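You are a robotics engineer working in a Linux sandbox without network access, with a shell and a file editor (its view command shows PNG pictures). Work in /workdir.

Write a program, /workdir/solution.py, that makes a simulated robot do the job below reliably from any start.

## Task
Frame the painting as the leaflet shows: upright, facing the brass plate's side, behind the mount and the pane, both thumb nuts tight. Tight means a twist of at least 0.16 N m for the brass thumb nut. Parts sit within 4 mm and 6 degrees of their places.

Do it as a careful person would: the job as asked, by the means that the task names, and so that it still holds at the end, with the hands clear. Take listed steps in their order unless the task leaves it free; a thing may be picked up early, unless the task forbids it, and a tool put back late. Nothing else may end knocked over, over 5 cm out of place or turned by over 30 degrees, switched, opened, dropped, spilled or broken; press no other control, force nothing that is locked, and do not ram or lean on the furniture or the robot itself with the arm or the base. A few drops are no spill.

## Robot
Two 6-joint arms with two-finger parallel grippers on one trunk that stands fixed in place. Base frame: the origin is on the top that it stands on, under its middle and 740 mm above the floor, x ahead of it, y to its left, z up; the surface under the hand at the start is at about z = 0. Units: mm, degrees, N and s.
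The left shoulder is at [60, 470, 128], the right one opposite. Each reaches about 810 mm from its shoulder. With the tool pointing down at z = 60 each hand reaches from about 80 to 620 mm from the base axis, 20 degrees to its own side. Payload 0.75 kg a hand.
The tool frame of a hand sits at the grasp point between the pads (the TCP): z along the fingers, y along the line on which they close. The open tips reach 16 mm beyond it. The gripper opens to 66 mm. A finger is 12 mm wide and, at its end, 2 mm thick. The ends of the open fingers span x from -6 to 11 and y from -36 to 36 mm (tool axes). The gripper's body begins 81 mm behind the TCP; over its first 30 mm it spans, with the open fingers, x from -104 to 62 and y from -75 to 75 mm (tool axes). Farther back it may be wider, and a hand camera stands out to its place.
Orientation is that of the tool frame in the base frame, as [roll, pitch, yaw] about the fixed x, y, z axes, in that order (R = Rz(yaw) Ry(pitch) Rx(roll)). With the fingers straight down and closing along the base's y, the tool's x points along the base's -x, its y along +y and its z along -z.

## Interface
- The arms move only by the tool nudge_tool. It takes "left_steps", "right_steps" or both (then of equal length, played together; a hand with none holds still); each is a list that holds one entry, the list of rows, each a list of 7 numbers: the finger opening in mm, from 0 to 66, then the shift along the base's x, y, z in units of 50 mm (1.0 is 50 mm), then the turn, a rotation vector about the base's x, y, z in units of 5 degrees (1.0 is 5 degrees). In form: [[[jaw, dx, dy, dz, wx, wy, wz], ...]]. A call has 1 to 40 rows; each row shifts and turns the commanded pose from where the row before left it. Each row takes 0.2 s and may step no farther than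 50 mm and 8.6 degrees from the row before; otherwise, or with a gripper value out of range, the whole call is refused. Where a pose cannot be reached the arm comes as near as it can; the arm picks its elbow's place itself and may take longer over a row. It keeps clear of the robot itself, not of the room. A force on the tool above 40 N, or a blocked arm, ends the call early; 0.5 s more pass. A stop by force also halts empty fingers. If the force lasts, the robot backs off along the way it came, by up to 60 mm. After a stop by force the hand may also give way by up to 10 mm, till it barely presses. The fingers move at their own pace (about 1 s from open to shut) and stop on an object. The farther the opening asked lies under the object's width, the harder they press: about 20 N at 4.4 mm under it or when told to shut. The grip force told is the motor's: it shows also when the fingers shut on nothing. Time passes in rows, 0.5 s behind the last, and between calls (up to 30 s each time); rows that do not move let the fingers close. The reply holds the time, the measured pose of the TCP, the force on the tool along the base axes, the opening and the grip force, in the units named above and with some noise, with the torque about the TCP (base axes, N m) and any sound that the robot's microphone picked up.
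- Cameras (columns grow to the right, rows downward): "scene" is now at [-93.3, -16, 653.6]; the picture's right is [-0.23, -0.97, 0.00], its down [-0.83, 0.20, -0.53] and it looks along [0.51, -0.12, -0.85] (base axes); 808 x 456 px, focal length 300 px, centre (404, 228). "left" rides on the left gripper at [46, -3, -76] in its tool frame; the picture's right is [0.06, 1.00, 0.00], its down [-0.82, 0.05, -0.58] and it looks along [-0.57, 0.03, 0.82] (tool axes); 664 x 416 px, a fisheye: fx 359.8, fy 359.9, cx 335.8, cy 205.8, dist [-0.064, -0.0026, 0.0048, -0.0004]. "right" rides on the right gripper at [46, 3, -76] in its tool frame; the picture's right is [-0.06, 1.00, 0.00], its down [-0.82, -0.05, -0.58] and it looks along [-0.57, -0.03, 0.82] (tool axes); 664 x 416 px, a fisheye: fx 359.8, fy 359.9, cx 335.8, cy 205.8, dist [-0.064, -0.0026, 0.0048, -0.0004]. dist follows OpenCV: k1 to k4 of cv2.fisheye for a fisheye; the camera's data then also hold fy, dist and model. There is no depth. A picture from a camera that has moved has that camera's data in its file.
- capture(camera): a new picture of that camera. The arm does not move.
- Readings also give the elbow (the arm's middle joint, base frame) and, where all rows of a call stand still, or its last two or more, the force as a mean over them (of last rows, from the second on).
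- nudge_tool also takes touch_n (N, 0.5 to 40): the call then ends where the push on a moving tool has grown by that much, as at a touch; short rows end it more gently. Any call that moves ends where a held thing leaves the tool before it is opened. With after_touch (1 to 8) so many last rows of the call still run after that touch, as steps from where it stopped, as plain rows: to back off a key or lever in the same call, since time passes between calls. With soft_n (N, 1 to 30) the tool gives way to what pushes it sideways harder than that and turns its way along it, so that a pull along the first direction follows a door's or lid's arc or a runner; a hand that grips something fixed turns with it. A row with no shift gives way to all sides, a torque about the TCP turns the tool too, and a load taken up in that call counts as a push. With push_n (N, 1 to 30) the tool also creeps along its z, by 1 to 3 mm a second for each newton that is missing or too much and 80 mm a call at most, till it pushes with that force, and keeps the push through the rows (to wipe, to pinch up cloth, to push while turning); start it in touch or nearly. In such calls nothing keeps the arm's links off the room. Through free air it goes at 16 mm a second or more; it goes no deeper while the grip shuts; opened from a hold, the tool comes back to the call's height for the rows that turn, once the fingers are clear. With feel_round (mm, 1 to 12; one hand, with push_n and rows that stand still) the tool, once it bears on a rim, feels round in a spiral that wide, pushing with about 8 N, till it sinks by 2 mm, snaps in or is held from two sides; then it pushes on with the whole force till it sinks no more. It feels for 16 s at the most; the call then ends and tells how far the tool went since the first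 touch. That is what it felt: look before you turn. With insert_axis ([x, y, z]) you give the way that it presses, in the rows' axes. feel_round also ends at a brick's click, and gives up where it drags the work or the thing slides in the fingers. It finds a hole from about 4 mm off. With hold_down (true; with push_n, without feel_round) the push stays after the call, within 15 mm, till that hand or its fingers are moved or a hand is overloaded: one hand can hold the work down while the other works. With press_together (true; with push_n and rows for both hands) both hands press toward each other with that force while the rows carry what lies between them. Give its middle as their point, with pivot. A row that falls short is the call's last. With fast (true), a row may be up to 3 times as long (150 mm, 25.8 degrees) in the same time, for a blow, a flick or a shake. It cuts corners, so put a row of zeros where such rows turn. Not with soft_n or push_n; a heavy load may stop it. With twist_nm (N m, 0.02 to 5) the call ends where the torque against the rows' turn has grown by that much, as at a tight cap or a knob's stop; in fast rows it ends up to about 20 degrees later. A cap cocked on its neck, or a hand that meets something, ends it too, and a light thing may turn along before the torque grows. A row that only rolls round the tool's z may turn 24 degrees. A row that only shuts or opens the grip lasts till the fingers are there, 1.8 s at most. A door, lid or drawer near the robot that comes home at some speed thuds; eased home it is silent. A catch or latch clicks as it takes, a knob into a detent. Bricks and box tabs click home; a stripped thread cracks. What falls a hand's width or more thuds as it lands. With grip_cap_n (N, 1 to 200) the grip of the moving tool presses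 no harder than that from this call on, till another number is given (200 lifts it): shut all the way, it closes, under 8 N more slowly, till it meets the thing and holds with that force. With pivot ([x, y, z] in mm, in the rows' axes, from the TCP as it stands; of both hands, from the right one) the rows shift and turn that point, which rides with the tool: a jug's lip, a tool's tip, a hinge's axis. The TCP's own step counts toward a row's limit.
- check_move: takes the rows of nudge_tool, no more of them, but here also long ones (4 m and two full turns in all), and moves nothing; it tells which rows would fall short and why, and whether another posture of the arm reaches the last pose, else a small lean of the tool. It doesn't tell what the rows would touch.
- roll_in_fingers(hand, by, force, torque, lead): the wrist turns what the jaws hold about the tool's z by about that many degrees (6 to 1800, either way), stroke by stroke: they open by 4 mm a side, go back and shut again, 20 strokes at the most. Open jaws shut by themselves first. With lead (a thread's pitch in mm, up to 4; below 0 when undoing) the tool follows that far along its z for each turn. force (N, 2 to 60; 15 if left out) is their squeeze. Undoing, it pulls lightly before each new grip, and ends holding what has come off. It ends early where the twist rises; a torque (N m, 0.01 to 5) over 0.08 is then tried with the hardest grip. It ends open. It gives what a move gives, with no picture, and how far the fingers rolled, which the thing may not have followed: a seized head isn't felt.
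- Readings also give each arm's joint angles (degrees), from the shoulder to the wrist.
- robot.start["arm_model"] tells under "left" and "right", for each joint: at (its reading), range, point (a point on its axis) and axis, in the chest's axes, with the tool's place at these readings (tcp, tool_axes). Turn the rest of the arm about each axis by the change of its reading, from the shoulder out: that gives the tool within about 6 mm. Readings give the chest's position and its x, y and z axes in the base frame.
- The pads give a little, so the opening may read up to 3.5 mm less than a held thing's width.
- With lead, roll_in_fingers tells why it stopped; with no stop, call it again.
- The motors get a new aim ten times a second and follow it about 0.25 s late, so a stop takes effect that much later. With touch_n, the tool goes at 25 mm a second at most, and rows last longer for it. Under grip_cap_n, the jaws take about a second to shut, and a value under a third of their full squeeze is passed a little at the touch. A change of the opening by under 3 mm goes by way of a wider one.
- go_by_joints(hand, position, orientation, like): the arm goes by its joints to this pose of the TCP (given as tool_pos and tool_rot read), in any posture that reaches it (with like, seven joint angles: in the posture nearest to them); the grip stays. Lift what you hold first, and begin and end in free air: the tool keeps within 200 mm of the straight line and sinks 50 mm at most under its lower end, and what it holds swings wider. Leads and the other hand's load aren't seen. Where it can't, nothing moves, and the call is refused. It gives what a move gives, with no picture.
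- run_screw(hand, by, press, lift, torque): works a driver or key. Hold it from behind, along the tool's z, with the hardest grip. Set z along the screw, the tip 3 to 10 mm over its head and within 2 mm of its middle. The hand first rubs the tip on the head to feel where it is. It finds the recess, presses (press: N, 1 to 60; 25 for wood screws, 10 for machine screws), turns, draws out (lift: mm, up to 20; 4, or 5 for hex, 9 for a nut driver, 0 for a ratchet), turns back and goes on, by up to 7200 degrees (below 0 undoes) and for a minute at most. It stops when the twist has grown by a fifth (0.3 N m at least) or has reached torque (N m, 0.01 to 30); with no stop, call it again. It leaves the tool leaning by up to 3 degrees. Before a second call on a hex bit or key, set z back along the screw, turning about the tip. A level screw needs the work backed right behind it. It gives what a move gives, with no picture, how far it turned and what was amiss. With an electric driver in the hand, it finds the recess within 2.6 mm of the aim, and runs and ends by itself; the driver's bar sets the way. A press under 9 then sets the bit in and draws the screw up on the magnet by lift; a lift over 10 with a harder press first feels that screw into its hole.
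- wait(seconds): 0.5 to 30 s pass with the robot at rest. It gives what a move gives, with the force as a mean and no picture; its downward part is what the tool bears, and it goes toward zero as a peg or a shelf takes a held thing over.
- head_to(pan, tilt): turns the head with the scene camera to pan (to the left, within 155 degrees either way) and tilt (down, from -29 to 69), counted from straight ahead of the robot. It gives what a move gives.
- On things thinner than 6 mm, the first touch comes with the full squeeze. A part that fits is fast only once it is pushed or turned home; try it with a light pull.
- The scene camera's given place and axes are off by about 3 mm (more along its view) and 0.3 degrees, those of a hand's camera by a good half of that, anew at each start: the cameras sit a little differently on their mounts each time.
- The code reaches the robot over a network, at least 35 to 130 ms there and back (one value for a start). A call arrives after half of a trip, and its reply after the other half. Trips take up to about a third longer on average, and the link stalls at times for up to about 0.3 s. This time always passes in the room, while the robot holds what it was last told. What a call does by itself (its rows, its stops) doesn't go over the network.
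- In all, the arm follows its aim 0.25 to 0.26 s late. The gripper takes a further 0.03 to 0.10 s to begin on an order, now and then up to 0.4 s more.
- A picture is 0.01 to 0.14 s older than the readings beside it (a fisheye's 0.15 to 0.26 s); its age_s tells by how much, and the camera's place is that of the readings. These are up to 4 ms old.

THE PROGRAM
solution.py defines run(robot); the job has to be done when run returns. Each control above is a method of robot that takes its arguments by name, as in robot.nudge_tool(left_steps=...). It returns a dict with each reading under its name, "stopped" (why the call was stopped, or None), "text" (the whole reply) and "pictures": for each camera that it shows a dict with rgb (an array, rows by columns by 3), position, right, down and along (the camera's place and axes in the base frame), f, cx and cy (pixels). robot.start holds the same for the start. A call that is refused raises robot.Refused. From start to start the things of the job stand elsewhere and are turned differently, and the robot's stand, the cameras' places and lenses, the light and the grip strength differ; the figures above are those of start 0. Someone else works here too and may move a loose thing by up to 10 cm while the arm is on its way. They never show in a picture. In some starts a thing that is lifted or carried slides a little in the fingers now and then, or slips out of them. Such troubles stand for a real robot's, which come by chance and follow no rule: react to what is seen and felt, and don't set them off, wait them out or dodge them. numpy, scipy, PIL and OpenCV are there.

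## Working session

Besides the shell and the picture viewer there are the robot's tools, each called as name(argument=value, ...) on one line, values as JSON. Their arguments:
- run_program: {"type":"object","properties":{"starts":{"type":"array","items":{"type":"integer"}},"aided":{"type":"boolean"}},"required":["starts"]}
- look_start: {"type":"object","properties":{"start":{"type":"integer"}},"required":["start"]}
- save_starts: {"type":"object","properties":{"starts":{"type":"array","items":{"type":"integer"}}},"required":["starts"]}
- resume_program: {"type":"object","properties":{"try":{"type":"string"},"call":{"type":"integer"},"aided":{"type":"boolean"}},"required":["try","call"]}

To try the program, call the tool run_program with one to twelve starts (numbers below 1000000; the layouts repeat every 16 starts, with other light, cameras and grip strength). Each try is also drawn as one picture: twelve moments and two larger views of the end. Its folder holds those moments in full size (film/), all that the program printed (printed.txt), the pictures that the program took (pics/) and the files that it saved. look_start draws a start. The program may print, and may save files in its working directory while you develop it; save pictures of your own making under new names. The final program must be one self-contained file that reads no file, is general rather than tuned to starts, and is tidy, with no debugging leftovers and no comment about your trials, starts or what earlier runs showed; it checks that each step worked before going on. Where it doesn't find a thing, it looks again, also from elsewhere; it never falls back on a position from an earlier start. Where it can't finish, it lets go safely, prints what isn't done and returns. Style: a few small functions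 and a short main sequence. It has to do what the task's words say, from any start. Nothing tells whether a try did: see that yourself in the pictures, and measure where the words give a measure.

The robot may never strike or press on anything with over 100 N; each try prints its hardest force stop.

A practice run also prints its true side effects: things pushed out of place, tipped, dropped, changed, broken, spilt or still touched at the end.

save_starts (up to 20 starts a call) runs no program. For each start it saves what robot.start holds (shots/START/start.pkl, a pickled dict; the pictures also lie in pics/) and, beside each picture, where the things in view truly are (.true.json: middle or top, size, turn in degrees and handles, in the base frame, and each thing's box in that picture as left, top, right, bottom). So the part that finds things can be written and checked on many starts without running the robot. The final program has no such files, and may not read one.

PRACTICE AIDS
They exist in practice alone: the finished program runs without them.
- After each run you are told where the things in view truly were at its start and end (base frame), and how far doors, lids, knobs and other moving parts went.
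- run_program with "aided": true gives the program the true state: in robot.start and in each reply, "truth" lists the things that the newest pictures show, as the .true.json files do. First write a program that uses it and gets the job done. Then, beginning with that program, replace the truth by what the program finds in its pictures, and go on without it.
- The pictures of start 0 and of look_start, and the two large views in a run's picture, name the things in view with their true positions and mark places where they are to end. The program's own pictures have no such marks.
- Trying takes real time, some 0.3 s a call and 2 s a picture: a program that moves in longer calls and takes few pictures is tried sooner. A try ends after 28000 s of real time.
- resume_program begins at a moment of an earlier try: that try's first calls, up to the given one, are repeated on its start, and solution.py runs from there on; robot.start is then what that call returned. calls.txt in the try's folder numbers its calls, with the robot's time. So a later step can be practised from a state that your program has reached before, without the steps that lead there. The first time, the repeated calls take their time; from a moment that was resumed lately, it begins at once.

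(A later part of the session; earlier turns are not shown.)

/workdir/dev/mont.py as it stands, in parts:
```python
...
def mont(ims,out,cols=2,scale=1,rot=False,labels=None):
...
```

View /workdir/runs/035_start318/film.png

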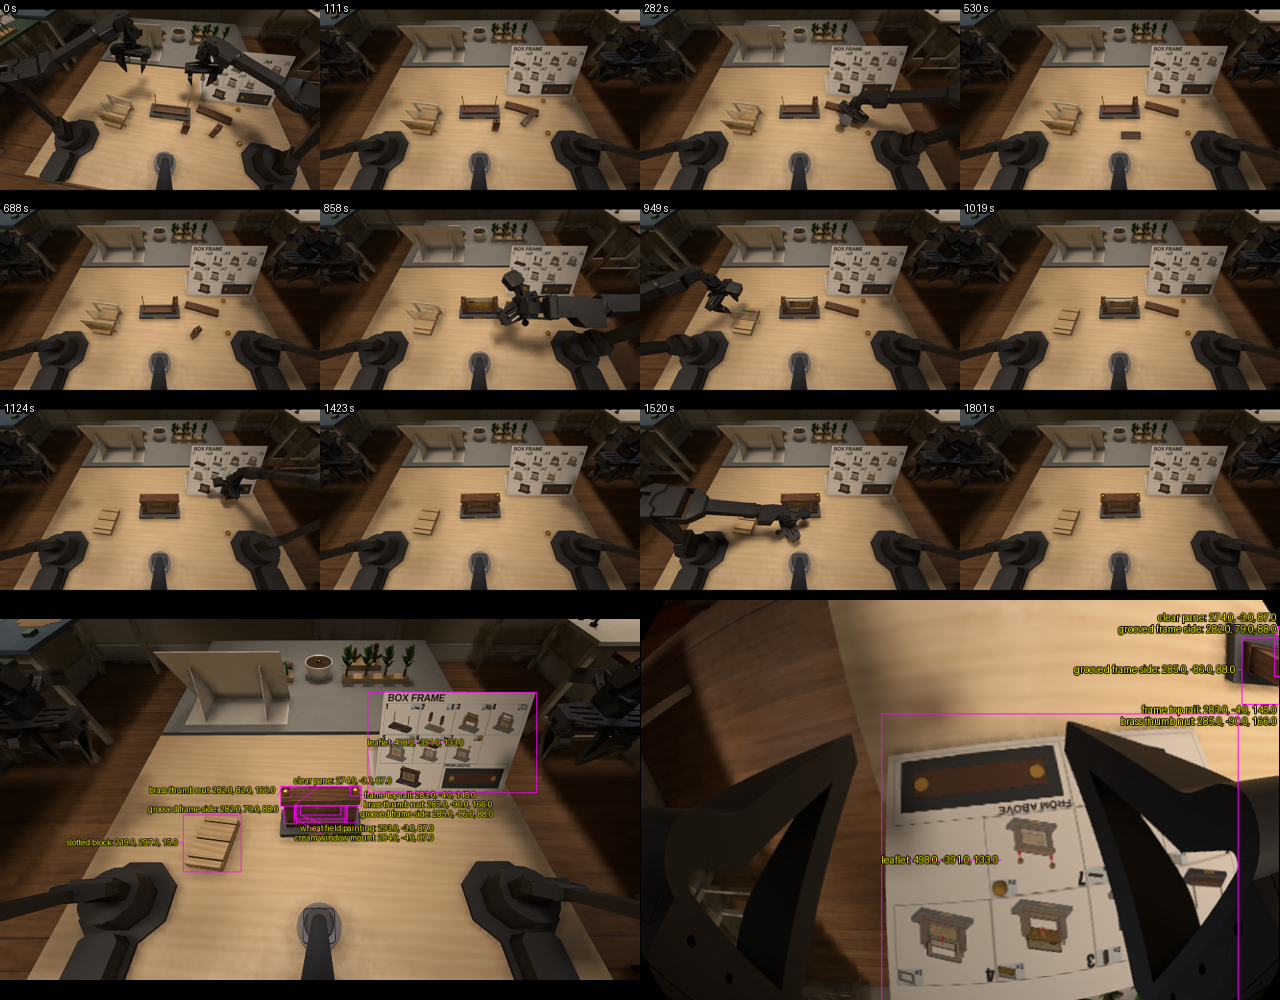

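```bash
cd /workdir && cat src/f_job.py
```

```text
# ---------------------------------------------------------------- handling a part

SLIDE = (4, 0.1, 4, 0.2, 5, 0.2)  # how a part may slide between the pads, in tool axes
CREEP = (0.25, 0.05, 0.25, 0.15, 0.3, 0.15)
SETTLED = (1, 1, 5, 1, 1, 3)
ON_ROD = (0.3, 0.3, 1, 0.1, 0.1, 0.1)
STANDOFF, BITE = 8.0, 7.0  # a part is lined up so far above its guides, and first let in by so much
SNUG, TIGHT = 0.1, 0.18  # N m


class Seat:
    """A place on a base, the parts that may fill it, and how far above it they enter their guides."""

    def __init__(self, name, parts, base, place, entry, turns=(0,), outward=0.0):
        self.name, self.parts, self.base, self.place, self.entry = name, parts, base, place, entry
        self.turns, self.outward = turns, outward
        self.hover = entry + min(22, entry + 3)
        self.done = False

    def poses(self):
        return [self.base.pose() @ self.place() @ turn("z", angle) for angle in self.turns]

    def gaps(self, thing):
        """For each of the poses, how far the thing's lower end is beside its place there, and above it."""
        if not self.base.known:
            return [(np.inf, np.inf)]
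        tips = thing.shape.tips
        gaps = [apply(thing.pose(), tips) - apply(pose, tips) for pose in self.poses()]
        return [(norm(gap[:, :2], axis=1).max(), gap[:, 2].max()) for gap in gaps]

    def gap(self, thing):
        return min(self.gaps(thing))

    def holds(self, thing):
        aside, height = self.gap(thing)
        return aside < 3.8 and -6 < height < 2.6 and lean(thing.pose()) < 4

    def has(self, thing):
        return thing.parent is self.base and self.gap(thing)[0] < 30

    def free_parts(self):
        """The part that is at this seat already, or else the loose ones that stand, or else the fallen ones."""
        known = [part for part in self.parts if part.known]
        loose = [part for part in known if part.parent is not self.base]
        return list(filter(self.has, known)) or [part for part in loose if is_upright(part.pose())] or loose


def in_hand(thing, sigma):
    if thing.shape.dome is not None:
        sigma = np.minimum(sigma, (9, 9, 9, 0.2, 0.2, 0.2))
    return spread(thing.pose(), sigma, thing.parent.pose() @ shift(*PAD))


def tool_for(thing, pose):
    """The tool's pose at which the held thing has the pose."""
    return pose @ inverse(thing.pose()) @ thing.parent.pose()


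def tips_of(thing):
    return apply(inverse(thing.parent.pose()) @ thing.pose(), thing.shape.tips)


def is_held(thing):
    return max(thing.grip.width - 4.5, 0.4) < thing.parent.opening() < thing.grip.width + 2


def watch(world, thing, cameras):
    """See how the thing lies in the fingers. Returns the views."""
    if not is_held(thing):
        raise Trouble(f"the fingers do not hold the {thing.name}")
    world.belief.blur(thing.part, in_hand(thing, CREEP))
    views = world.look(cameras, thing)
    if not (world.track(views, thing, in_hand(thing, SLIDE))
            or world.track(world.look({*cameras, world.head}, thing), thing, 9 * in_hand(thing, SLIDE))):
        raise Trouble(f"the {thing.name} is not seen in the fingers")
    return views


def glance(world, thing):
    with suppress(Trouble):  # unseen, it is taken to lie in the fingers as it did
        watch(world, thing, [thing.parent, world.head])


def inspect(world, arm, thing, closely):
    """See with the hand's camera that the thing is still there, and how exactly it stands."""
    before, views = thing.pose(), world.look([arm, world.head] if thing.parent else [arm], thing)
    if thing.parent:
        seen = world.track(views, thing.parent, spread(thing.parent.pose(), SHOVED))
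        world.track(views, thing, spread(before, IN_GUIDES, before))
    elif closely and thing.shape.bores and is_upright(before):
        seen = world.identify(views[0], thing) or world.search(views[0], thing)
    else:
        seen = world.confirm(views, thing)
    if not seen and not thing.parent:
        thing.forget()
    if not seen or abs(untwist(inverse(before) @ thing.pose())).max() > 25:
        raise Trouble(f"the {thing.name} is not where it was")


def clasp(arm, thing, grip, pose):
    """Believe the thing between the pads, as near to the pose as they allow."""
    x, _, z, _, pitch, _ = untwist(inverse(arm.pose()) @ pose @ grip.pose)
    held = arm.pose() @ twist((x, 0, z, 0, pitch, 0)) @ inverse(grip.pose)
    thing.put(held, (0.8, 0.4, 0.8, 0.7, 1, 0.7), arm, arm.pose() @ shift(*PAD))
    thing.grip = grip


def pick(world, arm, thing, grip, rise):
    arm.jaw = 66
    travel(world, arm, thing.pose() @ grip.pose @ shift(z=-BACK_OFF))
    inspect(world, arm, thing, True)
    arm.jaw = grip.opening
    arm.glide(thing.pose() @ grip.pose @ shift(z=-34), 10)
    inspect(world, arm, thing, False)
    arm.glide(thing.pose() @ grip.pose @ shift(z=-1))
    arm.settle(thing.pose() @ grip.pose, [PAD], 1)
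    if arm.miss(thing.pose() @ grip.pose, [PAD]) > 4:
        raise Trouble(f"the {arm.name} hand does not get to the {thing.name}")
    arm.set_jaw(0)
    clasp(arm, thing, grip, thing.pose())
    if is_held(thing):
        arm.glide(shift(z=rise) @ arm.pose())
    watch(world, thing, [arm, world.head])


def draw_back(arm, poses):
    """Go straight to the first of the poses that the arm reaches."""
    arm.glide(next((pose for pose in poses if leeway(arm.solve(pose)) > -3), poses[-1]), 8)


def let_go(arm, opening):
    arm.set_jaw(opening)
    draw_back(arm, [arm.pose() @ shift(z=-back) for back in (42, 34, 28, 22, 16)])


def put_down(world, thing, place):
    arm = thing.parent
    travel(world, arm, tool_for(thing, shift(z=35) @ place))
    glance(world, thing)
    arm.glide(tool_for(thing, shift(z=6) @ place))
    arm.settle(tool_for(thing, shift(z=5) @ place), tips_of(thing), 1.5)
    arm.glide(tool_for(thing, shift(z=-1) @ thing.on_table()))
    thing.put(thing.on_table(), (2, 2, 0.3, 0.1, 0.1, 3))
    let_go(arm, thing.grip.opening)


def post_watcher(world, arm, seat):
    """Bring the other hand's camera to where it sees the part enter."""
    other, = [each for each in world.arms if each is not arm]
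    target = apply(seat.poses()[0], (0, 0, seat.entry + 10))
    facing = yaw_of(seat.base.pose()) - other.bearing(target)
    stances = [(distance, tilt, 0, facing - other.side * aside)
               for distance in (290, 330, 380) for aside in (35, 50, 20, 65) for tilt in (36, 46)]
    return [other] if go_and_face(world, other, target, stances) else [world.head]


def line_up(world, thing, base, mouth, cameras):
    """Hold the thing just above mouth(), a place on the base, and see that it is there."""
    arm = thing.parent

    def aim():
        return arm.pose(arm.swung(arm.solve(tool_for(thing, mouth())), -STANDOFF))

    arm.glide(aim())
    for _ in range(4):
        arm.settle(aim(), tips_of(thing), 1)
        views = watch(world, thing, cameras)
        if not (world.frame_seen if base is world.plinth else world.track(views, base, spread(base.pose(), NUDGED))):
            raise Trouble(f"the {base.name} is not where it was")
        if arm.miss(aim(), tips_of(thing)) < 1.3:
            return


def enter(world, thing, seat, above, cameras):
    """Let the held thing's lower end into its guides; lift it and aim again where it lands on them."""
    arm = thing.parent
    stretch = 0.15 if thing in world.sheets else 0.9  # by so much it gets away from the shoulder on its way down
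    lead = -stretch * turn("z", arm.joints()[0])[:2, 0]
    for _ in range(8):
        line_up(world, thing, seat.base, lambda: shift(*lead) @ above(seat.entry), cameras)
        for _ in range(3):
            if seat.gap(thing)[1] > seat.entry - 3.2:
                arm.drive([arm.swung(arm.joints(), seat.gap(thing)[1] - seat.entry + BITE)], 3)
        watch(world, thing, cameras)
        aside, height = seat.gap(thing)
        if aside < 4 and height < seat.entry - 2.6:
            return
        lead += np.clip((above(0) - thing.pose())[:2, 3] / 4, -0.6, 0.6)
        arm.drive([arm.swung(arm.joints(), -14)], 5)
        watch(world, thing, cameras)
    raise Trouble(f"the {thing.name} does not enter")


def lower(world, thing, seat, above, cameras):
    """Slide the thing down its guides, as far as the fingers have room."""
    behind = thing in world.sheets[1:] and seat.base is world.plinth
    for height in np.linspace(seat.entry - 2 * BITE, 11 if behind else 1, 2 + int(seat.entry / 36)):
        thing.parent.glide(tool_for(thing, above(height) @ shift(seat.outward)))
        watch(world, thing, cameras)
        if seat.gap(thing)[1] > height + 7:
            raise Trouble(f"the {thing.name} sticks in its guides")


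def insert(world, thing, seat, number):
    arm = thing.parent

    def above(height):
        return shift(z=height) @ seat.poses()[number]

    travel(world, arm, tool_for(thing, above(seat.hover)))
    cameras = post_watcher(world, arm, seat) + [arm]
    watch(world, thing, cameras)
    enter(world, thing, seat, above, cameras)
    if thing in world.nuts:
        tighten(world, arm, thing, seat, cameras)
    else:
        lower(world, thing, seat, above, cameras[:1])
        thing.put(above(0) @ shift(seat.outward / 2), IN_GUIDES, seat.base)
    leave(world, arm, thing, seat, cameras)


def is_seen(world, thing, cameras):
    return world.track(world.look(cameras, thing), thing, spread(thing.pose(), SETTLED))


def leave(world, arm, thing, seat, cameras):
    """Let go of the thing and see whether it sits in its seat."""
    let_go(arm, 7 if thing in world.sheets else thing.grip.opening)
    seat.done = is_seen(world, thing, cameras) and seat.holds(thing)


def look_again(world, thing, seat):
    """See from both sides whether a part sits in its seat after all, and forget it if it is not there."""
    seen = False
    for arm, other in (world.arms, world.arms[::-1]):
        seen |= is_seen(world, thing, post_watcher(world, arm, seat) + [world.head])
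        tuck(world, other)
    seat.done = seen and seat.holds(thing) and thing not in world.nuts
    if not seen:
        thing.forget()


def over_nut(arm, nut, height):
    """The tool upright on the nut's axis, with the pads so far above its middle."""
    pose = level(arm.pose()) @ turn("x", 180)
    pose[:3, 3] = apply(nut.pose(), (0, 0, NUT_HEIGHT / 2 + PAD[2] + height))
    return pose


def grip_nut_afresh(world, arm, nut, cameras):
    """Open, lift the fingers off the rail, wind the wrist back and shut on the nut again."""
    arm.send(arm.rows_to(arm.at_ease(), 10))
    arm.set_jaw(44)
    arm.glide(over_nut(arm, nut, 9))
    arm.regain_step()
    arm.roll(-150 - arm.command[5], 23)
    world.belief.blur(world.plinth.part, spread(world.plinth.pose(), NUDGED) / 16)
    world.belief.blur(nut.part, np.diag([0, 0, 0.5, 0, 0, 0]))
    views = world.look(cameras, nut)
    if not (world.frame_seen and world.track(views, nut, spread(nut.pose(), (1, 1, 2, 0, 0, 0)))):
        if world.frame_seen and not has_its_colours(views[-1], nut):
            nut.forget()
        raise Trouble("the thumb nut is not seen on its rod")
    arm.settle(over_nut(arm, nut, 0.5), [PAD * (0, 0, 1)], 0.75)
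    arm.set_jaw(0)


def tighten(world, arm, nut, seat, cameras):
    """Run the nut down in long strokes; once it bears on the rail, turn it slowly up to the torque, twice."""
    nut.put(shift(z=max(seat.gap(nut)[1], 0)) @ seat.poses()[0], ON_ROD, seat.base)
    home, stops = nut.pose()[:2, 3], 0
    for _ in range(20):
        grip_nut_afresh(world, arm, nut, cameras)
        if stops and seat.holds(nut):
            stopped = arm.roll(56, 1.5, twist_nm=TIGHT)
        else:
            keep_in_place = np.clip(home - nut.pose()[:2, 3], -3, 3)
            stopped = arm.roll(146 - arm.command[5], 8, (*keep_in_place, -0.8), twist_nm=SNUG)
        stops = stops + 1 if stopped and seat.holds(nut) else 0
        if stops == 3:
            arm.roll(8, 1.5)  # a stop takes the wrist back a little
            return
    raise Trouble("the thumb nut does not get tight")


def go_on_with_nut(world, nut, seat):
    """Tighten a nut that is on its rod already."""
    for _, arm, grip, number in Planner(world, nut).options_at(seat)[:1]:
        arm.jaw = grip.opening
        travel(world, arm, shift(z=seat.entry + 24) @ seat.poses()[number] @ grip.pose)
        cameras = post_watcher(world, arm, seat) + [arm]
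        tighten(world, arm, nut, seat, cameras)
        leave(world, arm, nut, seat, cameras)


def carry(world, seat):
    """Take a part and bring it to the seat, or to a place on the table from where it can be brought there."""
    plans = [(*Planner(world, part).choose(seat), part) for part in seat.free_parts()]
    cost, arm, grip, where, thing = min(plans, key=first_item)
    if cost == np.inf:
        raise Trouble(f"no arm can bring the {thing.name} to its place")
    grip.cost += 1  # this stays if the grip leads to trouble
    pick(world, arm, thing, grip, way_out(thing, seat))
    if np.ndim(where):
        put_down(world, thing, where)
    else:
        insert(world, thing, seat, where)
    grip.cost -= 1


def way_out(thing, seat):
    """How far the thing has to rise to come free."""
    return max((seat.poses()[0] - thing.pose())[2, 3] + seat.hover, 0) if seat.gap(thing)[0] < 30 else 35


def free_place(world, thing, hold):
    """A pose on the table to which the arm can bring the thing, if the tool has the pose `hold` in its frame."""
    planner = Planner(world, thing)
    planner.ways = [(thing.parent, Grip(hold, thing.grip.width, thing.grip.opening, 0))]
    for rest in thing.shape.rests:
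        places = planner.free_places(rest)
        for *_, number in planner.options(places):
            return places[number]
    raise Trouble("the table has no free place")


def set_aside(world, thing):
    glance(world, thing)
    put_down(world, thing, free_place(world, thing, tool_for(thing, np.eye(4))))


def slot_of(world, sheet):
    return Seat("slot", [sheet], world.block, lambda: world.slots[sheet], 30 - SLOT_FLOOR)


def put_back(world, sheet):
    if not world.block.known:
        raise Missing("the block is not to be found")
    insert(world, sheet, slot_of(world, sheet), 0)


def grip_sheet_afresh(world, sheet):
    """Press a held sheet's lower edge flat on the table, and take it again as it stands between the fingers."""
    arm, pads = sheet.parent, apply(tool_for(sheet, np.eye(4)), PAD)
    hold = shift(*pads - apply(sheet.grip.pose, PAD)) @ sheet.grip.pose
    tool = free_place(world, sheet, hold) @ hold
    travel(world, arm, shift(z=40) @ tool)
    arm.glide(shift(z=-6) @ tool, 3)
    standing = level(arm.pose() @ inverse(hold) @ shift(z=pads[2]))
    arm.set_jaw(8)
    arm.glide(standing @ sheet.grip.pose)
    arm.set_jaw(0)
    clasp(arm, sheet, sheet.grip, standing)
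    arm.glide(shift(z=35) @ arm.pose())


def lose(world, thing, seat):
    """The thing has left the fingers: expect it in the guides below it, if there are any."""
    for guides in (seat, slot_of(world, thing)) if thing in world.sheets else (seat,):
        gaps = guides.gaps(thing)
        if min(gaps)[0] < (15 if thing in world.sheets else 5):
            return thing.put(guides.poses()[gaps.index(min(gaps))], IN_GUIDES, guides.base)
    thing.forget()


def free_hands(world, seat, deal_with_sheet):
    """After a mishap: lift out what is still held and, unless it is a sheet, set it aside. Let go of all else."""
    for arm, thing in product(world.arms, world.things):
        if thing.parent is arm and is_held(thing):
            draw_back(arm, [shift(z=max(way_out(thing, seat) - less, 0)) @ arm.pose() for less in (0, 7, 14, 21)])
            tuck(world, world.arms[arm is world.arms[0]])
            (deal_with_sheet if thing in world.sheets else set_aside)(world, thing)
        elif thing.parent is arm:
            lose(world, thing, seat)
    for arm in world.arms:
        if arm.jaw == 0 and all(sheet.parent is not arm for sheet in world.sheets):
            let_go(arm, arm.opening() + 12)


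def fill(world, seat):
    """One go at getting a part into the seat. Tells whether it sits there."""
    free_hands(world, seat, grip_sheet_afresh)
    if not look_around(world, lambda: world.plinth.known and seat.free_parts()):
        raise Missing("the part is not to be found")
    for part in seat.free_parts():
        if seat.has(part):
            look_again(world, part, seat)
        elif not is_upright(part.pose()) or part.strayed and part.shape.flips:
            look_at_fallen(world, part)
    for part in seat.free_parts()[:1]:
        if part.parent in world.arms:
            insert(world, part, seat, 0)
        elif part in world.nuts and seat.has(part):
            go_on_with_nut(world, part, seat)
        elif not seat.done:
            carry(world, seat)
    return seat.done


# ---------------------------------------------------------------- the job

def between_sides(world, groove):
    """The place on the plinth of a sheet that runs in the same groove of both sides, as they stand."""
    back = inverse(world.plinth.pose())
    places = sorted((back @ side.pose() for side in world.sides), key=lambda place: place[1, 3])
    right, left = [apply(place, (-8.5, s * groove * GROOVE_PITCH, SIDE_HEIGHT)) for place, s in zip(places, (1, -1))]
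    x, y, _ = left - right
    return shift(*(left + right)[:2] / 2, BED) @ turn("z", degrees(atan2(-x, y)))


def seats(world):
    """The leaflet's steps, in its order."""
    def fixed(y, z, yaw=0):
        return lambda: shift(0, y, z) @ turn("z", yaw)

    plinth, ends, top = world.plinth, (("right", -1), ("left", 1)), BED + SIDE_HEIGHT
    roof = top - LIP + RAIL_HEIGHT
    return ([Seat(f"{name} side", world.sides, plinth, fixed(s * ROD_Y, BED, s * 90), ROD_TOP - BED, outward=1.2)
             for name, s in ends]
            + [Seat(sheet.name, [sheet], plinth, partial(between_sides, world, groove), SIDE_HEIGHT)
               for sheet, groove in zip(world.sheets, (1, 0, -1))]
            + [Seat("top rail", [world.rail], plinth, fixed(0, top - LIP), ROD_TOP - top, (0, 180))]
            + [Seat(f"{name} thumb nut", world.nuts, plinth, fixed(s * ROD_Y, roof), ROD_TOP - roof, range(0, 360, 60))
               for name, s in ends])


def get_ready(world):
    if not world.plinth.known:
        clear_view(world)
    if not look_around(world, lambda: world.plinth.known):
        raise Missing("the plinth is not to be found")
    for arm in world.arms:
        calibrate(world, arm)
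        tuck(world, arm)
    return True


def stand_clear(world, seat, put_away):
    free_hands(world, seat, put_away)
    for arm in world.arms:
        tuck(world, arm)
    return True


def persist(tries, name, step, *arguments):
    """Repeat the step till it tells that it is done."""
    for _ in range(tries):
        try:
            if step(*arguments):
                return True
        except Trouble as trouble:
            print(f"{name}: {trouble}")
            if isinstance(trouble, Missing):
                break
    return False


def run(robot):
    world = World(robot)
    steps = seats(world)
    seat = steps[0]
    if persist(3, "getting ready", get_ready, world):
        for seat in steps:
            if not persist(12, seat.name, fill, world, seat):
                break
    for put_away in (put_back, set_aside):
        persist(2, "standing clear", stand_clear, world, seat, put_away)
    undone = [seat.name for seat in steps if not seat.done]
    print(f"Not done: {', '.join(undone)}." if undone else "The painting is framed.")
```

```bash
cd /workdir && cat src/d_world.py
```

```text
# ---------------------------------------------------------------- the workplace
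# Doubts are given as sigmas of a shift along and a turn about x, y and z.

JUST_FOUND = (20, 20, 0.3, 0.1, 0.1, 15)
SHOVED = (10, 10, 0, 0, 0, 12)
NUDGED = (2, 2, 0, 0, 0, 1)
IN_GUIDES = (0.7, 1.2, 0.3, 0.3, 0.7, 1.2)
GOOD_FIT = 0.4


class World:
    """The robot and the things, and all ways to look at them."""

    def __init__(self, robot):
        self.link, self.belief = Link(robot), Belief()
        self.head = Head(self.link, self.belief)
        self.arms = [Arm(name, self.link, self.belief) for name in ("left", "right")]
        self.things, self.frame_seen = [], False
        self.plinth = self.add("plinth", plinth_shape())
        self.leaflet = self.add("leaflet", leaflet_shape())
        self.block = self.add("block", block_shape())
        self.sheets = [self.add(kind, sheet_shape(kind)) for kind in ("painting", "mount", "pane")]
        self.rail = self.add("top rail", rail_shape())
        self.sides = [self.add("side", side_shape()) for _ in range(2)]
        self.nuts = [self.add("thumb nut", nut_shape()) for _ in range(2)]
        self.slots = {sheet: shift(slot * SLOT_PITCH, 0, SLOT_FLOOR) for sheet, slot in zip(self.sheets, (-1, 1, 0))}
        for sheet in self.sheets:
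            sheet.parent, sheet.place = self.block, self.slots[sheet]
            self.belief.reset(sheet.part, IN_GUIDES)

    def add(self, name, shape):
        self.things.append(Thing(name, shape, self.belief))
        return self.things[-1]

    def known(self, without=()):
        return [thing for thing in self.things if thing.known and thing not in without]

    def body(self, without=None):
        """The robot's own boxes."""
        fixed = [(np.eye(4), TRUNK)] + [(arm.shoulder, ARM_FOOT) for arm in self.arms]
        return fixed + [group for arm in self.arms if arm is not without for group in arm.bulk()]

    def screens(self, view, without):
        return Boxes([(thing.pose(), thing.shape.boxes) for thing in self.known(without)] + self.body(view.camera))

    @staticmethod
    def in_view(view, thing):
        return lambda: inverse(view.camera.eye()) @ thing.pose(), np.r_[view.camera.eye_parts(), thing.parts()]

    def fit(self, view, thing):
        """Fit the thing in the view, as near to where it is believed as the belief demands."""
        pose, parts = self.in_view(view, thing)
        doubt = self.belief.doubt(pose, parts) + np.diag([0.1] * 3 + [0.02] * 3)
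        return Fit(view, thing.shape, pose(), doubt, self.screens(view, [thing])).solve()

    def accept(self, view, thing, fit):
        self.belief.update(*self.in_view(view, thing), fit.pose, fit.rows, fit.misses)

    def observe(self, view, thing):
        """Correct the belief by the thing if the view shows it, and tell how well it fits."""
        fit = self.fit(view, thing)
        if fit.quality > GOOD_FIT:
            self.accept(view, thing, fit)
        return fit.quality

    def track(self, views, thing, slack, carrier=None):
        """Tell whether the views show the thing.

        It has moved within the slack, or its carrier has, if that fits them clearly better.
        """
        edge_on = [view for view in views if thing in self.sheets and thing.parent is view.camera]
        telling = [view for view in views if view not in edge_on]
        before, outcomes = (self.belief.mean, self.belief.cov), []
        for first, moved in [(0, False)] + [(k, True) for k in range(len(telling))]:
            self.belief.mean, self.belief.cov = map(np.copy, before)
            self.belief.blur((carrier or thing).part, slack * moved)
            fits = [self.observe(view, thing) for view in telling[first:] + telling[:first] + edge_on]
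            score = np.maximum(np.subtract(fits, 0.04 * moved), GOOD_FIT).sum() - 0.01 * moved
            outcomes.append((score, max(fits[:len(telling)], default=0), self.belief.mean, self.belief.cov))
        _, best, self.belief.mean, self.belief.cov = max(outcomes, key=first_item)
        return best > GOOD_FIT

    def look(self, cameras, without=None):
        """Take a picture with each camera, and correct the belief by the frame and the parts that stand about."""
        views = [camera.view() for camera in cameras]
        mark = self.rail if without in self.nuts and self.rail.parent is self.plinth else self.plinth
        self.frame_seen = mark.known and self.track(views, mark, spread(self.plinth.pose(), NUDGED), self.plinth)
        for view, thing in product(views, self.known([without, mark, self.leaflet, self.block] + self.nuts)):
            self.observe(view, thing)
        return views

    def confirm(self, views, thing):
        """Tell whether the views show the thing's edges, and the first its colours, about where it is believed."""
        return self.track(views, thing, spread(thing.pose(), SHOVED)) and has_its_colours(views[0], thing)

    def search(self, view, thing, guesses=None, votes=None):
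        """Look for the thing at the guesses, or else all over the table. One that was seen before may have fallen.

        The votes gather, from view to view, what speaks for each of the guesses.
        """
        riders = [other for other in self.things if other.parent is thing]
        shape = thing.shape
        if thing is self.block:
            shape = joined([(np.eye(4), shape)] + [(rider.place, rider.shape) for rider in riders])
        taken = [(other.pose(), other.shape.hull) for other in self.known([thing] + riders)]
        ground = view.free if thing is self.leaflet else bare_table(view, Boxes(taken + self.body(view.camera)))
        screens, eye = self.screens(view, [thing] + riders), view.camera.eye()
        rests = shape.rests[:1] if thing.last_foot is None else shape.rests
        guesses = guesses or [guess for rest in rests for guess in colour_guesses(view, shape, rest, ground, 14)]
        votes, found = Counter() if votes is None else votes, []
        for number, guess in enumerate(guesses):
            doubt = spread(guess, (5, 5, 0.5, 0.1, 0.1, 6))
            doubt += self.belief.doubt(lambda: inverse(view.camera.eye()) @ guess, view.camera.eye_parts())
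            fit = Fit(view, shape, inverse(eye) @ guess, doubt, screens).solve(400)
            pose = eye @ fit.pose
            score = fit.quality + (colour_score(view, shape, pose, ground)[0] + bore_score(view, shape, pose)) / 2
            votes[number] += score
            if fit.quality > 0.25 and score > 0.6 + oddness(thing, pose):
                found.append((votes[number] - oddness(thing, pose), fit))
        _, best = max(found, key=first_item, default=(0, None))
        if best:
            thing.put(np.matmul(*shape.resting(eye @ best.pose)), JUST_FOUND)
            self.accept(view, thing, best)
        return best

    def identify(self, view, thing, votes=None, first_yaw=None):
        """From close by, make out which way a thing faces and which way up it lies."""
        spot, rest = thing.shape.resting(thing.pose())
        if first_yaw is not None:  # votes need the same guesses in all views
            spot = shift(*spot[:3, 3]) @ turn("z", first_yaw)
        rests = thing.shape.rests if thing.shape.flips else [rest]
        guesses = [spot @ turn("z", yaw) @ rest for rest in rests for yaw in thing.shape.headings(rest, 15)]
        return self.search(view, thing, guesses, votes)

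    def survey(self, camera):
        """Forget the loose things that the camera should see and does not, then search for all that are missing."""
        view = camera.view()
        bases = [sheet.parent for sheet in self.sheets]
        loose = [thing for thing in self.things
                 if thing in bases or thing.shape.tints and thing.parent is None and thing not in self.sheets]
        for thing in loose:
            if thing.known and self.fit(view, thing).share > 0.6 and not self.confirm([view], thing):
                thing.forget()
        for thing in loose:
            if not thing.known:
                self.search(view, thing)


def has_its_colours(view, thing):
    return not thing.shape.tints or colour_score(view, thing.shape, thing.pose(), view.free)[0] > -0.3


def oddness(thing, pose):
    """How much speaks against a pose: things mostly stand, and one that topples keeps its foot where it was."""
    if is_upright(pose):
        return 0.0
    middle = apply(pose, thing.shape.middle())
    return 0.1 + 0.002 * (norm(pose[:2, 3] - thing.last_foot) - norm(middle[:2] - thing.last_foot))
```

```bash
cd /workdir && cat src/e_motion.py; cat dev/harness.py
```

```text
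# ---------------------------------------------------------------- getting about

BACK_OFF = 55.0  # from this far behind a grip the hand looks at a thing and comes in
HAND_CORNERS = skin(HAND_BODY, 200)
SHOULDER_AXIS = grid([0], [0], range(-120, 60, 15))


def body_gap(q, opening):
    """About how much nearer to its own shoulder the robot would let the hand come."""
    return Boxes([(links(q)[2], hand_boxes(opening))]).distance(SHOULDER_AXIS) - 92


class Room:
    """The free space round an arm."""

    def __init__(self, world, arm, without=()):
        self.arm = arm
        things = world.known(without)
        self.loads = [(inverse(arm.pose()) @ thing.pose(), thing.shape.hull) for thing in things if thing.parent is arm]
        self.points = np.vstack([apply(thing.pose(), thing.shape.skin) for thing in things if thing.parent is not arm]
                                + [apply(pose, skin(boxes, 45)) for pose, boxes in world.body(arm)])
        self.high = self.points[self.points[:, 2] > 150]

    def clearance(self, q, opening=66):
        *limbs, (tool, hand) = self.arm.bulk(q, opening)
        laden = Boxes([(tool, hand)] + [(tool @ pose, hull) for pose, hull in self.loads])
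        near = self.points[norm(self.points - tool[:3, 3], axis=1) < 280]
        return min(laden.distance(near), laden.lowest() + 8, apply(tool, HAND_CORNERS)[:, 2].min(),
                   Boxes(limbs).distance(self.high), 2 * body_gap(q, opening))


def raised(arm, q, height, pull):
    """The joints with the tool lifted to the height, drawn in by the pull and as much more as it takes."""
    pose = arm.pose(q)
    pose[2, 3] = max(pose[2, 3], height)
    outward = turn("z", q[0])[:3, 0]
    pull = np.clip((apply(pose, (0, 0, -HAND)) - arm.shoulder[:3, 3]) @ outward - 190, 0, pull)
    for more in range(0, 300, 10):
        q = arm.solve(shift(*-(pull + more) * outward) @ pose)
        if q[2] > JOINT_LOW[2]:
            break
    return np.clip(q, JOINT_LOW, JOINT_HIGH)


def travel(world, arm, pose):
    """Go to the pose through free air, over whatever stands in the way."""
    arm.regain_step()
    room, start, goal = Room(world, arm), arm.joints(), arm.solve(pose)
    if leeway(goal) < -4:
        raise Trouble(f"the {arm.name} arm does not reach")
    opening = max(arm.jaw, arm.opening())
    ends = [(arm.pose(q)[:3, 3], 0.7 * room.clearance(q, opening)) for q in (start, goal)]

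    def shortfall(way):
        steps = [q for a, b in zip([start] + way, way) for q in np.linspace(a, b, 2 + int(abs(b - a).max() / 3))]
        return max(min([32] + [free + 0.2 * norm(arm.pose(q)[:3, 3] - at) for at, free in ends])
                   - room.clearance(q, opening) for q in steps)

    def over(height, pull):
        return [raised(arm, q, height - drop, pull * (drop == 0))
                for q, drop in ((start, 140), (start, 70), (start, 0), (goal, 0), (goal, 70), (goal, 140))]

    options = []
    for height, pull in ((0, 0), (110, 0), (180, 0), (250, 0), (310, 0), (310, 100), (360, 0), (360, 130), (330, 300)):
        way = over(height, pull) + [goal]
        options.append((shortfall(way), way))
        if options[-1][0] <= 0:
            break
    worst, way = min(options, key=first_item)
    if worst > 18:
        raise Trouble(f"the {arm.name} arm has no free way")
    arm.drive(way)
    arm.regain_step()


def tuck(world, arm):
    """Put the arm where it is in nobody's way."""
    pose = arm.shoulder @ turn("z", 5 * arm.side) @ shift(200, 0, 175) @ DOWN
    if norm((pose - arm.pose())[:3, 3]) > 40:
        travel(world, arm, pose)


def clear_view(world):
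    """Before anything is known: draw both arms up, in and aside."""
    for arm in world.arms:
        arm.regain_step()
        arm.jaw, q = 66, arm.joints()
        arm.drive([raised(arm, q, 290, 0), raised(arm, q, 305, 500)])
        tuck(world, arm)


def go_and_face(world, arm, target, stances):
    """Point the hand's camera at the target from the first stance that is free and within reach."""
    room = Room(world, arm)
    for stance in stances:
        pose = arm.viewpoint(target, *stance)
        q = arm.solve(pose)
        if leeway(q) > 3 and room.clearance(q) > 45:
            arm.jaw = 66
            travel(world, arm, pose)
            return True
    return False


def calibrate(world, arm):
    """Learn the errors of an arm and its camera from its fingers and from views of the plinth."""
    seen = 0
    for number, (tilt, roll) in enumerate(((10, 0), (35, -70), (5, 80), (45, 10), (20, 40), (20, -40))):
        stances = [(distance, tilt + more, roll) for distance in (290, 340) for more in (0, 10, 20, 30)]
        if seen == 4 or not go_and_face(world, arm, apply(world.plinth.pose(), (0, 0, 45)), stances):
            continue
        if number == 0:
            fingers = Thing("fingers", fingers_shape(arm.opening()), world.belief)
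            fingers.put(arm.pose(), (0.4, 0.3, 0.7, 0.3, 0.3, 0.3), arm, arm.pose())
            world.observe(View(world.link.picture(arm.name), arm), fingers)
        view = arm.view()
        fit = world.fit(view, world.plinth)
        if fit.quality > 0.6:
            world.accept(view, world.plinth, fit)
            seen += 1
    if seen < 3:
        raise Trouble(f"the {arm.name} hand's camera does not find the plinth")


def look_around(world, found):
    """Survey the table with the head's camera, and from ever more places with the hands', until found()."""
    for arm in world.arms:
        tuck(world, arm)
    for pan, tilt in ((0, 55), (-20, 62), (20, 62), (0, 55)):
        world.link.call("head_to", pan=pan, tilt=tilt)
        world.survey(world.head)
        if pan == 0 and found():
            return True
    stances = [(distance, tilt, roll) for roll in (0, 90, -90) for distance in (380, 440) for tilt in (-15, 0, 20)]
    for arm, ys in zip(world.arms[::-1], ((-420, -220, -30), (30, 220, 420))):
        for y, x in product(ys, (190, 400)):
            if not found() and go_and_face(world, arm, np.array([x, y, 0]), stances):
                world.survey(arm)
        tuck(world, arm)
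    return found()


def look_at_fallen(world, thing):
    """See how a thing lies that may have fallen: from above or, if it may have flipped, from three sides."""
    arm, flips, votes = world.arms[int(thing.middle()[1] < 0)], thing.shape.flips, Counter()
    yaw, distances = yaw_of(thing.shape.resting(thing.pose())[0]), (260, 300, 350)
    if thing in world.nuts:
        yaw, distances = arm.bearing(thing.middle()), (175, 220, 270)
    rounds = [product((250, 310), (0, 20), (0, 90, -90))]
    if flips:
        rounds = [product(distances, (25, 12, 0), [0], np.add(swing, (0, 20, -20))) for swing in (55, -55, 0)]
    for stances in rounds:
        if go_and_face(world, arm, thing.middle(), stances):
            view, = world.look([arm], thing)
            if not (flips and world.identify(view, thing, votes, yaw)):
                world.search(view, thing)
    thing.strayed = not is_upright(thing.pose())
    tuck(world, arm)


# ---------------------------------------------------------------- choosing an arm and a grip

def feasible(options, most=None):
    """The first so many options whose cost, their first item, is finite; the cheapest comes first."""
    return sorted(islice((option for option in options if option[0] < np.inf), most), key=first_item)


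def comes_from_above(tool):
    """Whether the fingers close level at the pose, and the hand's body stays off the table."""
    return tool[2, 2] < 0.1 and abs(tool[2, 1]) < 0.2 and apply(tool, HAND_CORNERS)[:, 2].min() > 8


class Planner:
    """Chooses how a thing is to be taken, and a place to set it down if one grip does not serve."""

    def __init__(self, world, thing):
        self.world, self.thing = world, thing
        self.rooms = {arm: Room(world, arm, [thing]) for arm in world.arms}
        grips = [grip for grip in thing.shape.grips if comes_from_above(thing.pose() @ grip.pose)]
        self.ways = list(product(world.arms, grips))

    def cost(self, arm, grip, pose, rise=35, back=BACK_OFF, with_room=True):
        """The cost of holding the thing at the pose, of lifting it from there and of backing off."""
        tool = pose @ grip.pose
        if not comes_from_above(tool):
            return np.inf
        joints = []
        for place in (shift(z=rise) @ tool, tool, tool @ shift(z=-back)):
            joints.append(arm.solve(place))
            if leeway(joints[-1]) < 1:
                return np.inf
        strain = 5 / (min(map(leeway, joints)) + 2) + max(55 - joints[1][2], 0) / 25 + (lean(tool) / 50) ** 2
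        free = 30
        if with_room:
            free = min(self.rooms[arm].clearance(q, grip.opening) for q in joints)
            strain += max(25 - min(body_gap(q, grip.opening) for q in joints[1:]), 0) / 10
        return grip.cost / 2 + strain + (10 / free) ** 2 if free > 1.5 else np.inf

    def options(self, poses, *moves):
        """For each way to hold the thing: its cost at the best of the poses, the arm, the grip, the pose's number."""
        found = []
        for arm, grip in self.ways:
            rough = feasible((self.cost(arm, grip, pose, *moves, with_room=False), k) for k, pose in enumerate(poses))
            found += feasible(((self.cost(arm, grip, poses[k], *moves), arm, grip, k) for _, k in rough), 12)[:1]
        return feasible(found)

    def options_at(self, seat):
        """The options for letting the thing into the seat. A nut can be turned only with the tool upright."""
        low, most = min(seat.entry, 30), 1 if self.thing in self.world.nuts else 40
        found = self.options([shift(z=low) @ pose for pose in seat.poses()], seat.hover - low, 15)
        return [option for option in found if lean(option[2].pose) < most]

    def free_places(self, rest):
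        """Poses on the table where the thing would rest well clear of all else."""
        points = np.vstack([room.points for room in self.rooms.values()])[::3] * (1, 1, 0)
        spots = grid(range(130, 460, 40), range(-340, 261, 40))
        poses = [shift(x, y) @ turn("z", yaw) @ rest for x, y in spots for yaw in range(0, 360, 30)
                 if norm(points[:, :2] - (x, y), axis=1).min() > 55]
        return [pose for pose in poses if Boxes([(pose, self.thing.shape.hull)]).distance(points) > 35]

    def choose(self, seat):
        """Returns the cost, the arm, the grip, and either the number of the seat's pose or a pose on the table."""
        pose, rests = self.thing.pose(), self.thing.shape.rests
        takes = self.options([pose])
        if is_upright(pose):
            gives = self.options_at(seat)
        else:  # one grip turns it by a quarter at the most, about the line on which the fingers close
            at_once = lean(pose) > 75 and any(abs(grip.pose[2, 1]) < 0.1 for _, _, grip, _ in takes)
            places = self.free_places(rests[0] if at_once else rests[1])[::5]
            gives = [(cost, arm, grip, places[number]) for cost, arm, grip, number in self.options(places)]
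        plans = [(a + b, arm, grip, goal) for a, arm, grip, _ in takes for b, other_arm, other_grip, goal in gives
                 if arm is other_arm and grip is other_grip]
        if takes and gives and min(map(first_item, plans), default=np.inf) > takes[0][0] + gives[0][0] + 4:
            plans += self.by_way_of_the_table(takes, gives)
        return min(plans, key=first_item, default=(np.inf, None, None, None))

    def by_way_of_the_table(self, takes, gives):
        def plan(place, with_room):
            first, second = [min(((cost + self.cost(arm, grip, place, with_room=with_room), arm, grip)
                                  for cost, arm, grip, _ in ends), key=first_item) for ends in (takes[:6], gives[:6])]
            return 2.5 + first[0] + second[0], first[1], first[2], place

        _, rest = self.thing.shape.resting(self.thing.pose())
        rough = feasible(plan(place, False) for place in self.free_places(rest))
        return feasible((plan(place, True) for *_, place in rough), 25)



# ======== DEV HARNESS
import pickle as _pk, traceback as _tb, time as _time
_LOG = []; _W = []; _N = [0]
import warnings as _wa; _wa.simplefilter('ignore', UserWarning)
np.set_printoptions(suppress=True, linewidth=220, precision=2)
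def _label(w, x):
    if x is None: return None
    return x.name if isinstance(x, Arm) else w.things.index(x)
def _state(w):
    return dict(mean=w.belief.mean.copy(), cov=w.belief.cov.copy(), given=w.head.given.copy(),
                reading={k: v for k, v in w.link.reading.items() if k not in ('pictures', 'arm_model')},
                things=[(None if t.place is None else t.place.copy(), _label(w, t.parent)) for t in w.things],
                arms=[(a.command.copy(), a.jaw, a.in_step) for a in w.arms])
def _restore(w, s):
    w.belief.mean, w.belief.cov, w.head.given = s['mean'].copy(), s['cov'].copy(), s['given'].copy()
    for t, (p, par) in zip(w.things, s['things']):
        t.place = p; t.parent = None if par is None else w.things[par] if isinstance(par, int) else w.arms[par == 'right']
    for a, x in zip(w.arms, s['arms']): a.command, a.jaw, a.in_step = x[:3]
_TXT = []
def note(*a):
    _TXT.append('%d ' % _N[0] + ' '.join(('%.2f' % x if isinstance(x, float) else str(x)) for x in a))
def _pp(T):
    return '[%.1f %.1f %.1f | %.1f %.1f %.1f]' % (*T[:3, 3], *Rotation.from_matrix(T[:3, :3]).as_euler('xyz', degrees=True))
def _wrap(cls, name, after=None, before=None):
    old = getattr(cls, name) if cls else globals().get(name)
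    if old is None: return
    def new(*a, **k):
        if before: before(*a, **k)
        r = old(*a, **k)
        if after: after(r, *a, **k)
        return r
    if cls: setattr(cls, name, new)
    else: globals()[name] = new
def _after_call(r, link, control, **k):
    _N[0] += 1
    slim = {a: b for a, b in r.items() if a != 'pictures'}
    slim['pictures'] = {c: {a: b for a, b in p.items() if a != 'rgb'} for c, p in (r.get('pictures') or {}).items()}
    _LOG.append((_N[0], control, k, slim, _state(_W[0]) if control != 'nudge_tool' else [(a.command.copy(), a.joints()) for a in _W[0].arms]))
    if control == 'capture': note('capture', k['camera'])
    elif control == 'nudge_tool':
        a = _W[0].arms['right_steps' in k]
        note('  move', a.name[0], len(k[a.name + '_steps'][0]), 't', r['t'], _pp(a.pose()), 'lag', a.joints() - a.command, 'w', a.opening(), 'Tz %.2f' % (links(a.joints())[2][:3, 2] @ r[a.name + '_ft_torque']),
             r['stopped'] or '', *[l for l in r['text'].split('\n') if any(x in l.lower() for x in ('sound', 'reach', 'heard', 'thud', 'click', 'crack', 'left the'))])
    else: note(control, k, r['stopped'], r['text'][:400].split('\nt:')[0] if control not in ('head_to', 'go_by_joints') else '')
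_FITS = []
def _after_fit(f, w, view, thing, *a):
    _FITS.append('%s%s:%.2f' % (getattr(view.camera, 'name', 'h')[0], w.things.index(thing) if thing in w.things else 'F', f.quality))
def _after_track(r, w, views, focus, *a, **k):
    c = apply(focus.pose(), np.mean(focus.shape.hull[0], 0))
    T = [t for t in _LOG[-1][3].get('truth', []) if t['name'].split()[-1] == focus.name.split()[-1]]
    t = min(T, key=lambda t: norm(t['centre'] - c)) if T else None
    note('   =', r, _short(focus), 'mid', c.round(1), *(['TRUE', t['centre'], int(t['yaw']), t['tilt']] if t else []),
         *(['inhand', _pp(inverse(focus.parent.pose()) @ focus.pose())] if isinstance(focus.parent, Arm) else []), 'Q', *[x.split(':')[0][0] + x[-3:] for x in _FITS])
    _FITS.clear()
def _flush(*a, **k):
    if _FITS: note('    fits', *[x for x in _FITS if not x.endswith('0.00')])
    _FITS.clear()
def _short(x):
    if isinstance(x, Thing): return '%s%d' % (x.name, _W[0].things.index(x)) + (_pp(x.pose()) if x.known else '')
    if isinstance(x, (Arm, Seat)): return x.name
    if isinstance(x, Grip): return 'grip' + _pp(x.pose)
    if isinstance(x, np.ndarray) and x.shape == (4, 4): return _pp(x)
    if isinstance(x, Fit): return 'q%.2f' % x.quality
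    if isinstance(x, (tuple, list)): return '(' + ' '.join(map(_short, x)) + ')'
    if isinstance(x, (float, np.floating)): return '%.2f' % x
    if isinstance(x, (int, bool, str, np.bool_)) or x is None: return str(x)
    return ''
def _trace(cls, name):
    _wrap(cls, name, lambda r, *a, **k: note('<', name, _short(r), *[_short(x) for x in a if isinstance(x, Thing)]), lambda *a, **k: note('>', name, *map(_short, a)))
def _install():
    _wrap(World, '__init__', before=lambda w, r: _W.insert(0, w))
    _wrap(Link, 'call', _after_call)
    _wrap(World, 'fit', _after_fit)
    _trace(World, 'search'); _trace(Planner, 'choose')
    _wrap(World, 'track', _after_track, _flush); _wrap(World, 'look', _flush); _wrap(None, 'calibrate', _flush); _trace(Thing, 'forget'); _trace(Seat, 'holds')
    _wrap(World, 'confirm', lambda r, w, v, t: note('   confirm', r, t.name, float(colour_score(v[0], t.shape, t.pose(), v[0].free)[0]) if t.shape.tints else ''))
    for n in _TRACED: _trace(None, n)
    Trouble.__init__ = lambda s, m: (Exception.__init__(s, m), note('TROUBLE', m))[0]
_TRACED = 'look_again look_at_fallen lose calibrate pick insert put_down tighten fill line_up lower free_hands set_aside grip_sheet_afresh put_back'.split()
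_run = run
def run(robot):
    _install(); t0 = _time.process_time()
    try: _run(robot)
    except Exception: note(_tb.format_exc()); print(_tb.format_exc()[-300:])
    finally:
        if _W:
            for t in _W[0].things: note('END', _short(t))
            _LOG.append((_N[0] + 1, 'end', {}, {}, _state(_W[0])))
        print('calls', _N[0], 'cpu %.0f' % (_time.process_time() - t0), 'troubles', sum('TROUBLE' in x for x in _TXT))
        _pk.dump(_LOG, open('log.pkl', 'wb')); open('trace.txt', 'w').write('\n'.join(_TXT) + '\n')
```

```bash
cd /workdir && cat dev/mont.py; ls runs/035_start318/pics | grep png | awk -F_ '$1>=84 && $1<=250' | tr '\n' ' '; sed -n 150,260p runs/035_start318/calls.txt | awk '{printf "%s:%s ", $1, substr($4,1,3)}'
```

```text
import sys,cv2,numpy as np
def mont(ims,out,cols=2,scale=1,rot=False,labels=None):
    ims=[cv2.imread(i) if isinstance(i,str) else i for i in ims]
    if rot: ims=[i[::-1,::-1].copy() for i in ims]
    ims=[cv2.resize(i,None,fx=scale,fy=scale,interpolation=cv2.INTER_CUBIC if scale>1 else cv2.INTER_AREA) for i in ims]
    h=max(i.shape[0] for i in ims); w=max(i.shape[1] for i in ims)
    rows=-(-len(ims)//cols); W=np.zeros((rows*h,cols*w,3),np.uint8)
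    for k,i in enumerate(ims):
        if labels: cv2.putText(i,str(labels[k]),(4,16),0,0.5,(0,255,255),1)
        W[k//cols*h:k//cols*h+i.shape[0],k%cols*w:k%cols*w+i.shape[1]]=i
    cv2.imwrite(out,W)
085_left.png 087_left.png 089_left.png 092_left.png 094_left.png 097_left.png 098_right.png 103_scene.png 105_right.png 109_right.png 113_scene.png 115_right.png 119_right.png 123_scene.png 125_right.png 129_right.png 131_right.png 137_right.png 138_scene.png 139_scene.png 140_right.png 142_right.png 143_scene.png 145_right.png 146_scene.png 156_scene.png 158_right.png 163_left.png 167_scene.png 169_right.png 173_left.png 177_scene.png 179_right.png 183_left.png 186_scene.png 188_right.png 192_left.png 195_scene.png 197_right.png 201_left.png 204_scene.png 206_right.png 210_left.png 213_scene.png 215_right.png 218_right.png 222_scene.png 224_right.png 228_right.png 230_right.png 239_right.png 240_scene.png 242_right.png 243_scene.png 150:cap 151:nud 152:nud 153:cap 154:nud 155:hea 156:cap 157:nud 158:cap 159:nud 160:nud 161:cap 162:nud 163:hea 164:cap 165:nud 166:cap 167:nud 168:nud 169:cap 170:nud 171:hea 172:cap 173:nud 174:cap 175:nud 176:nud 177:cap 178:nud 179:hea 180:cap 181:nud 182:cap 183:nud 184:nud 185:cap 186:nud 187:hea 188:cap 189:nud 190:cap 191:nud 192:nud 193:nud 194:cap 195:nud 196:cap 197:nud 198:nud 199:nud 200:nud 201:nud 202:nud 203:nud 204:cap 205:cap 206:nud 207:cap 208:cap 209:nud 210:nud 211:nud 212:nud 213:nud 214:nud 215:nud 216:nud 217:hea 218:cap 219:nud 220:cap 221:nud 222:cap 223:nud 224:nud 225:nud 226:nud 227:cap 228:cap 229:nud 230:nud 231:go_ 232:nud 233:cap 234:cap 235:nud 236:cap 237:cap 238:nud 239:nud 240:nud 241:cap 242:cap 243:nud 244:cap 245:cap 246:nud 247:nud 248:nud 249:nud 250:nud 251:nud 252:nud 253:cap 254:cap 255:nud 256:cap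 257:cap 258:nud 259:cap 260:cap 
```

```bash
cd /workdir/dev && python3 -c "
from mont import mont
n=['105_right','109_right','119_right','129_right','137_right','158_right','163_left','173_left','183_left','210_left','218_right','228_right']
mont(['../runs/035_start318/pics/%s.png'%k for k in n],'/tmp/m318.png',3,0.66,labels=n)"
```

```text
(no output)
```

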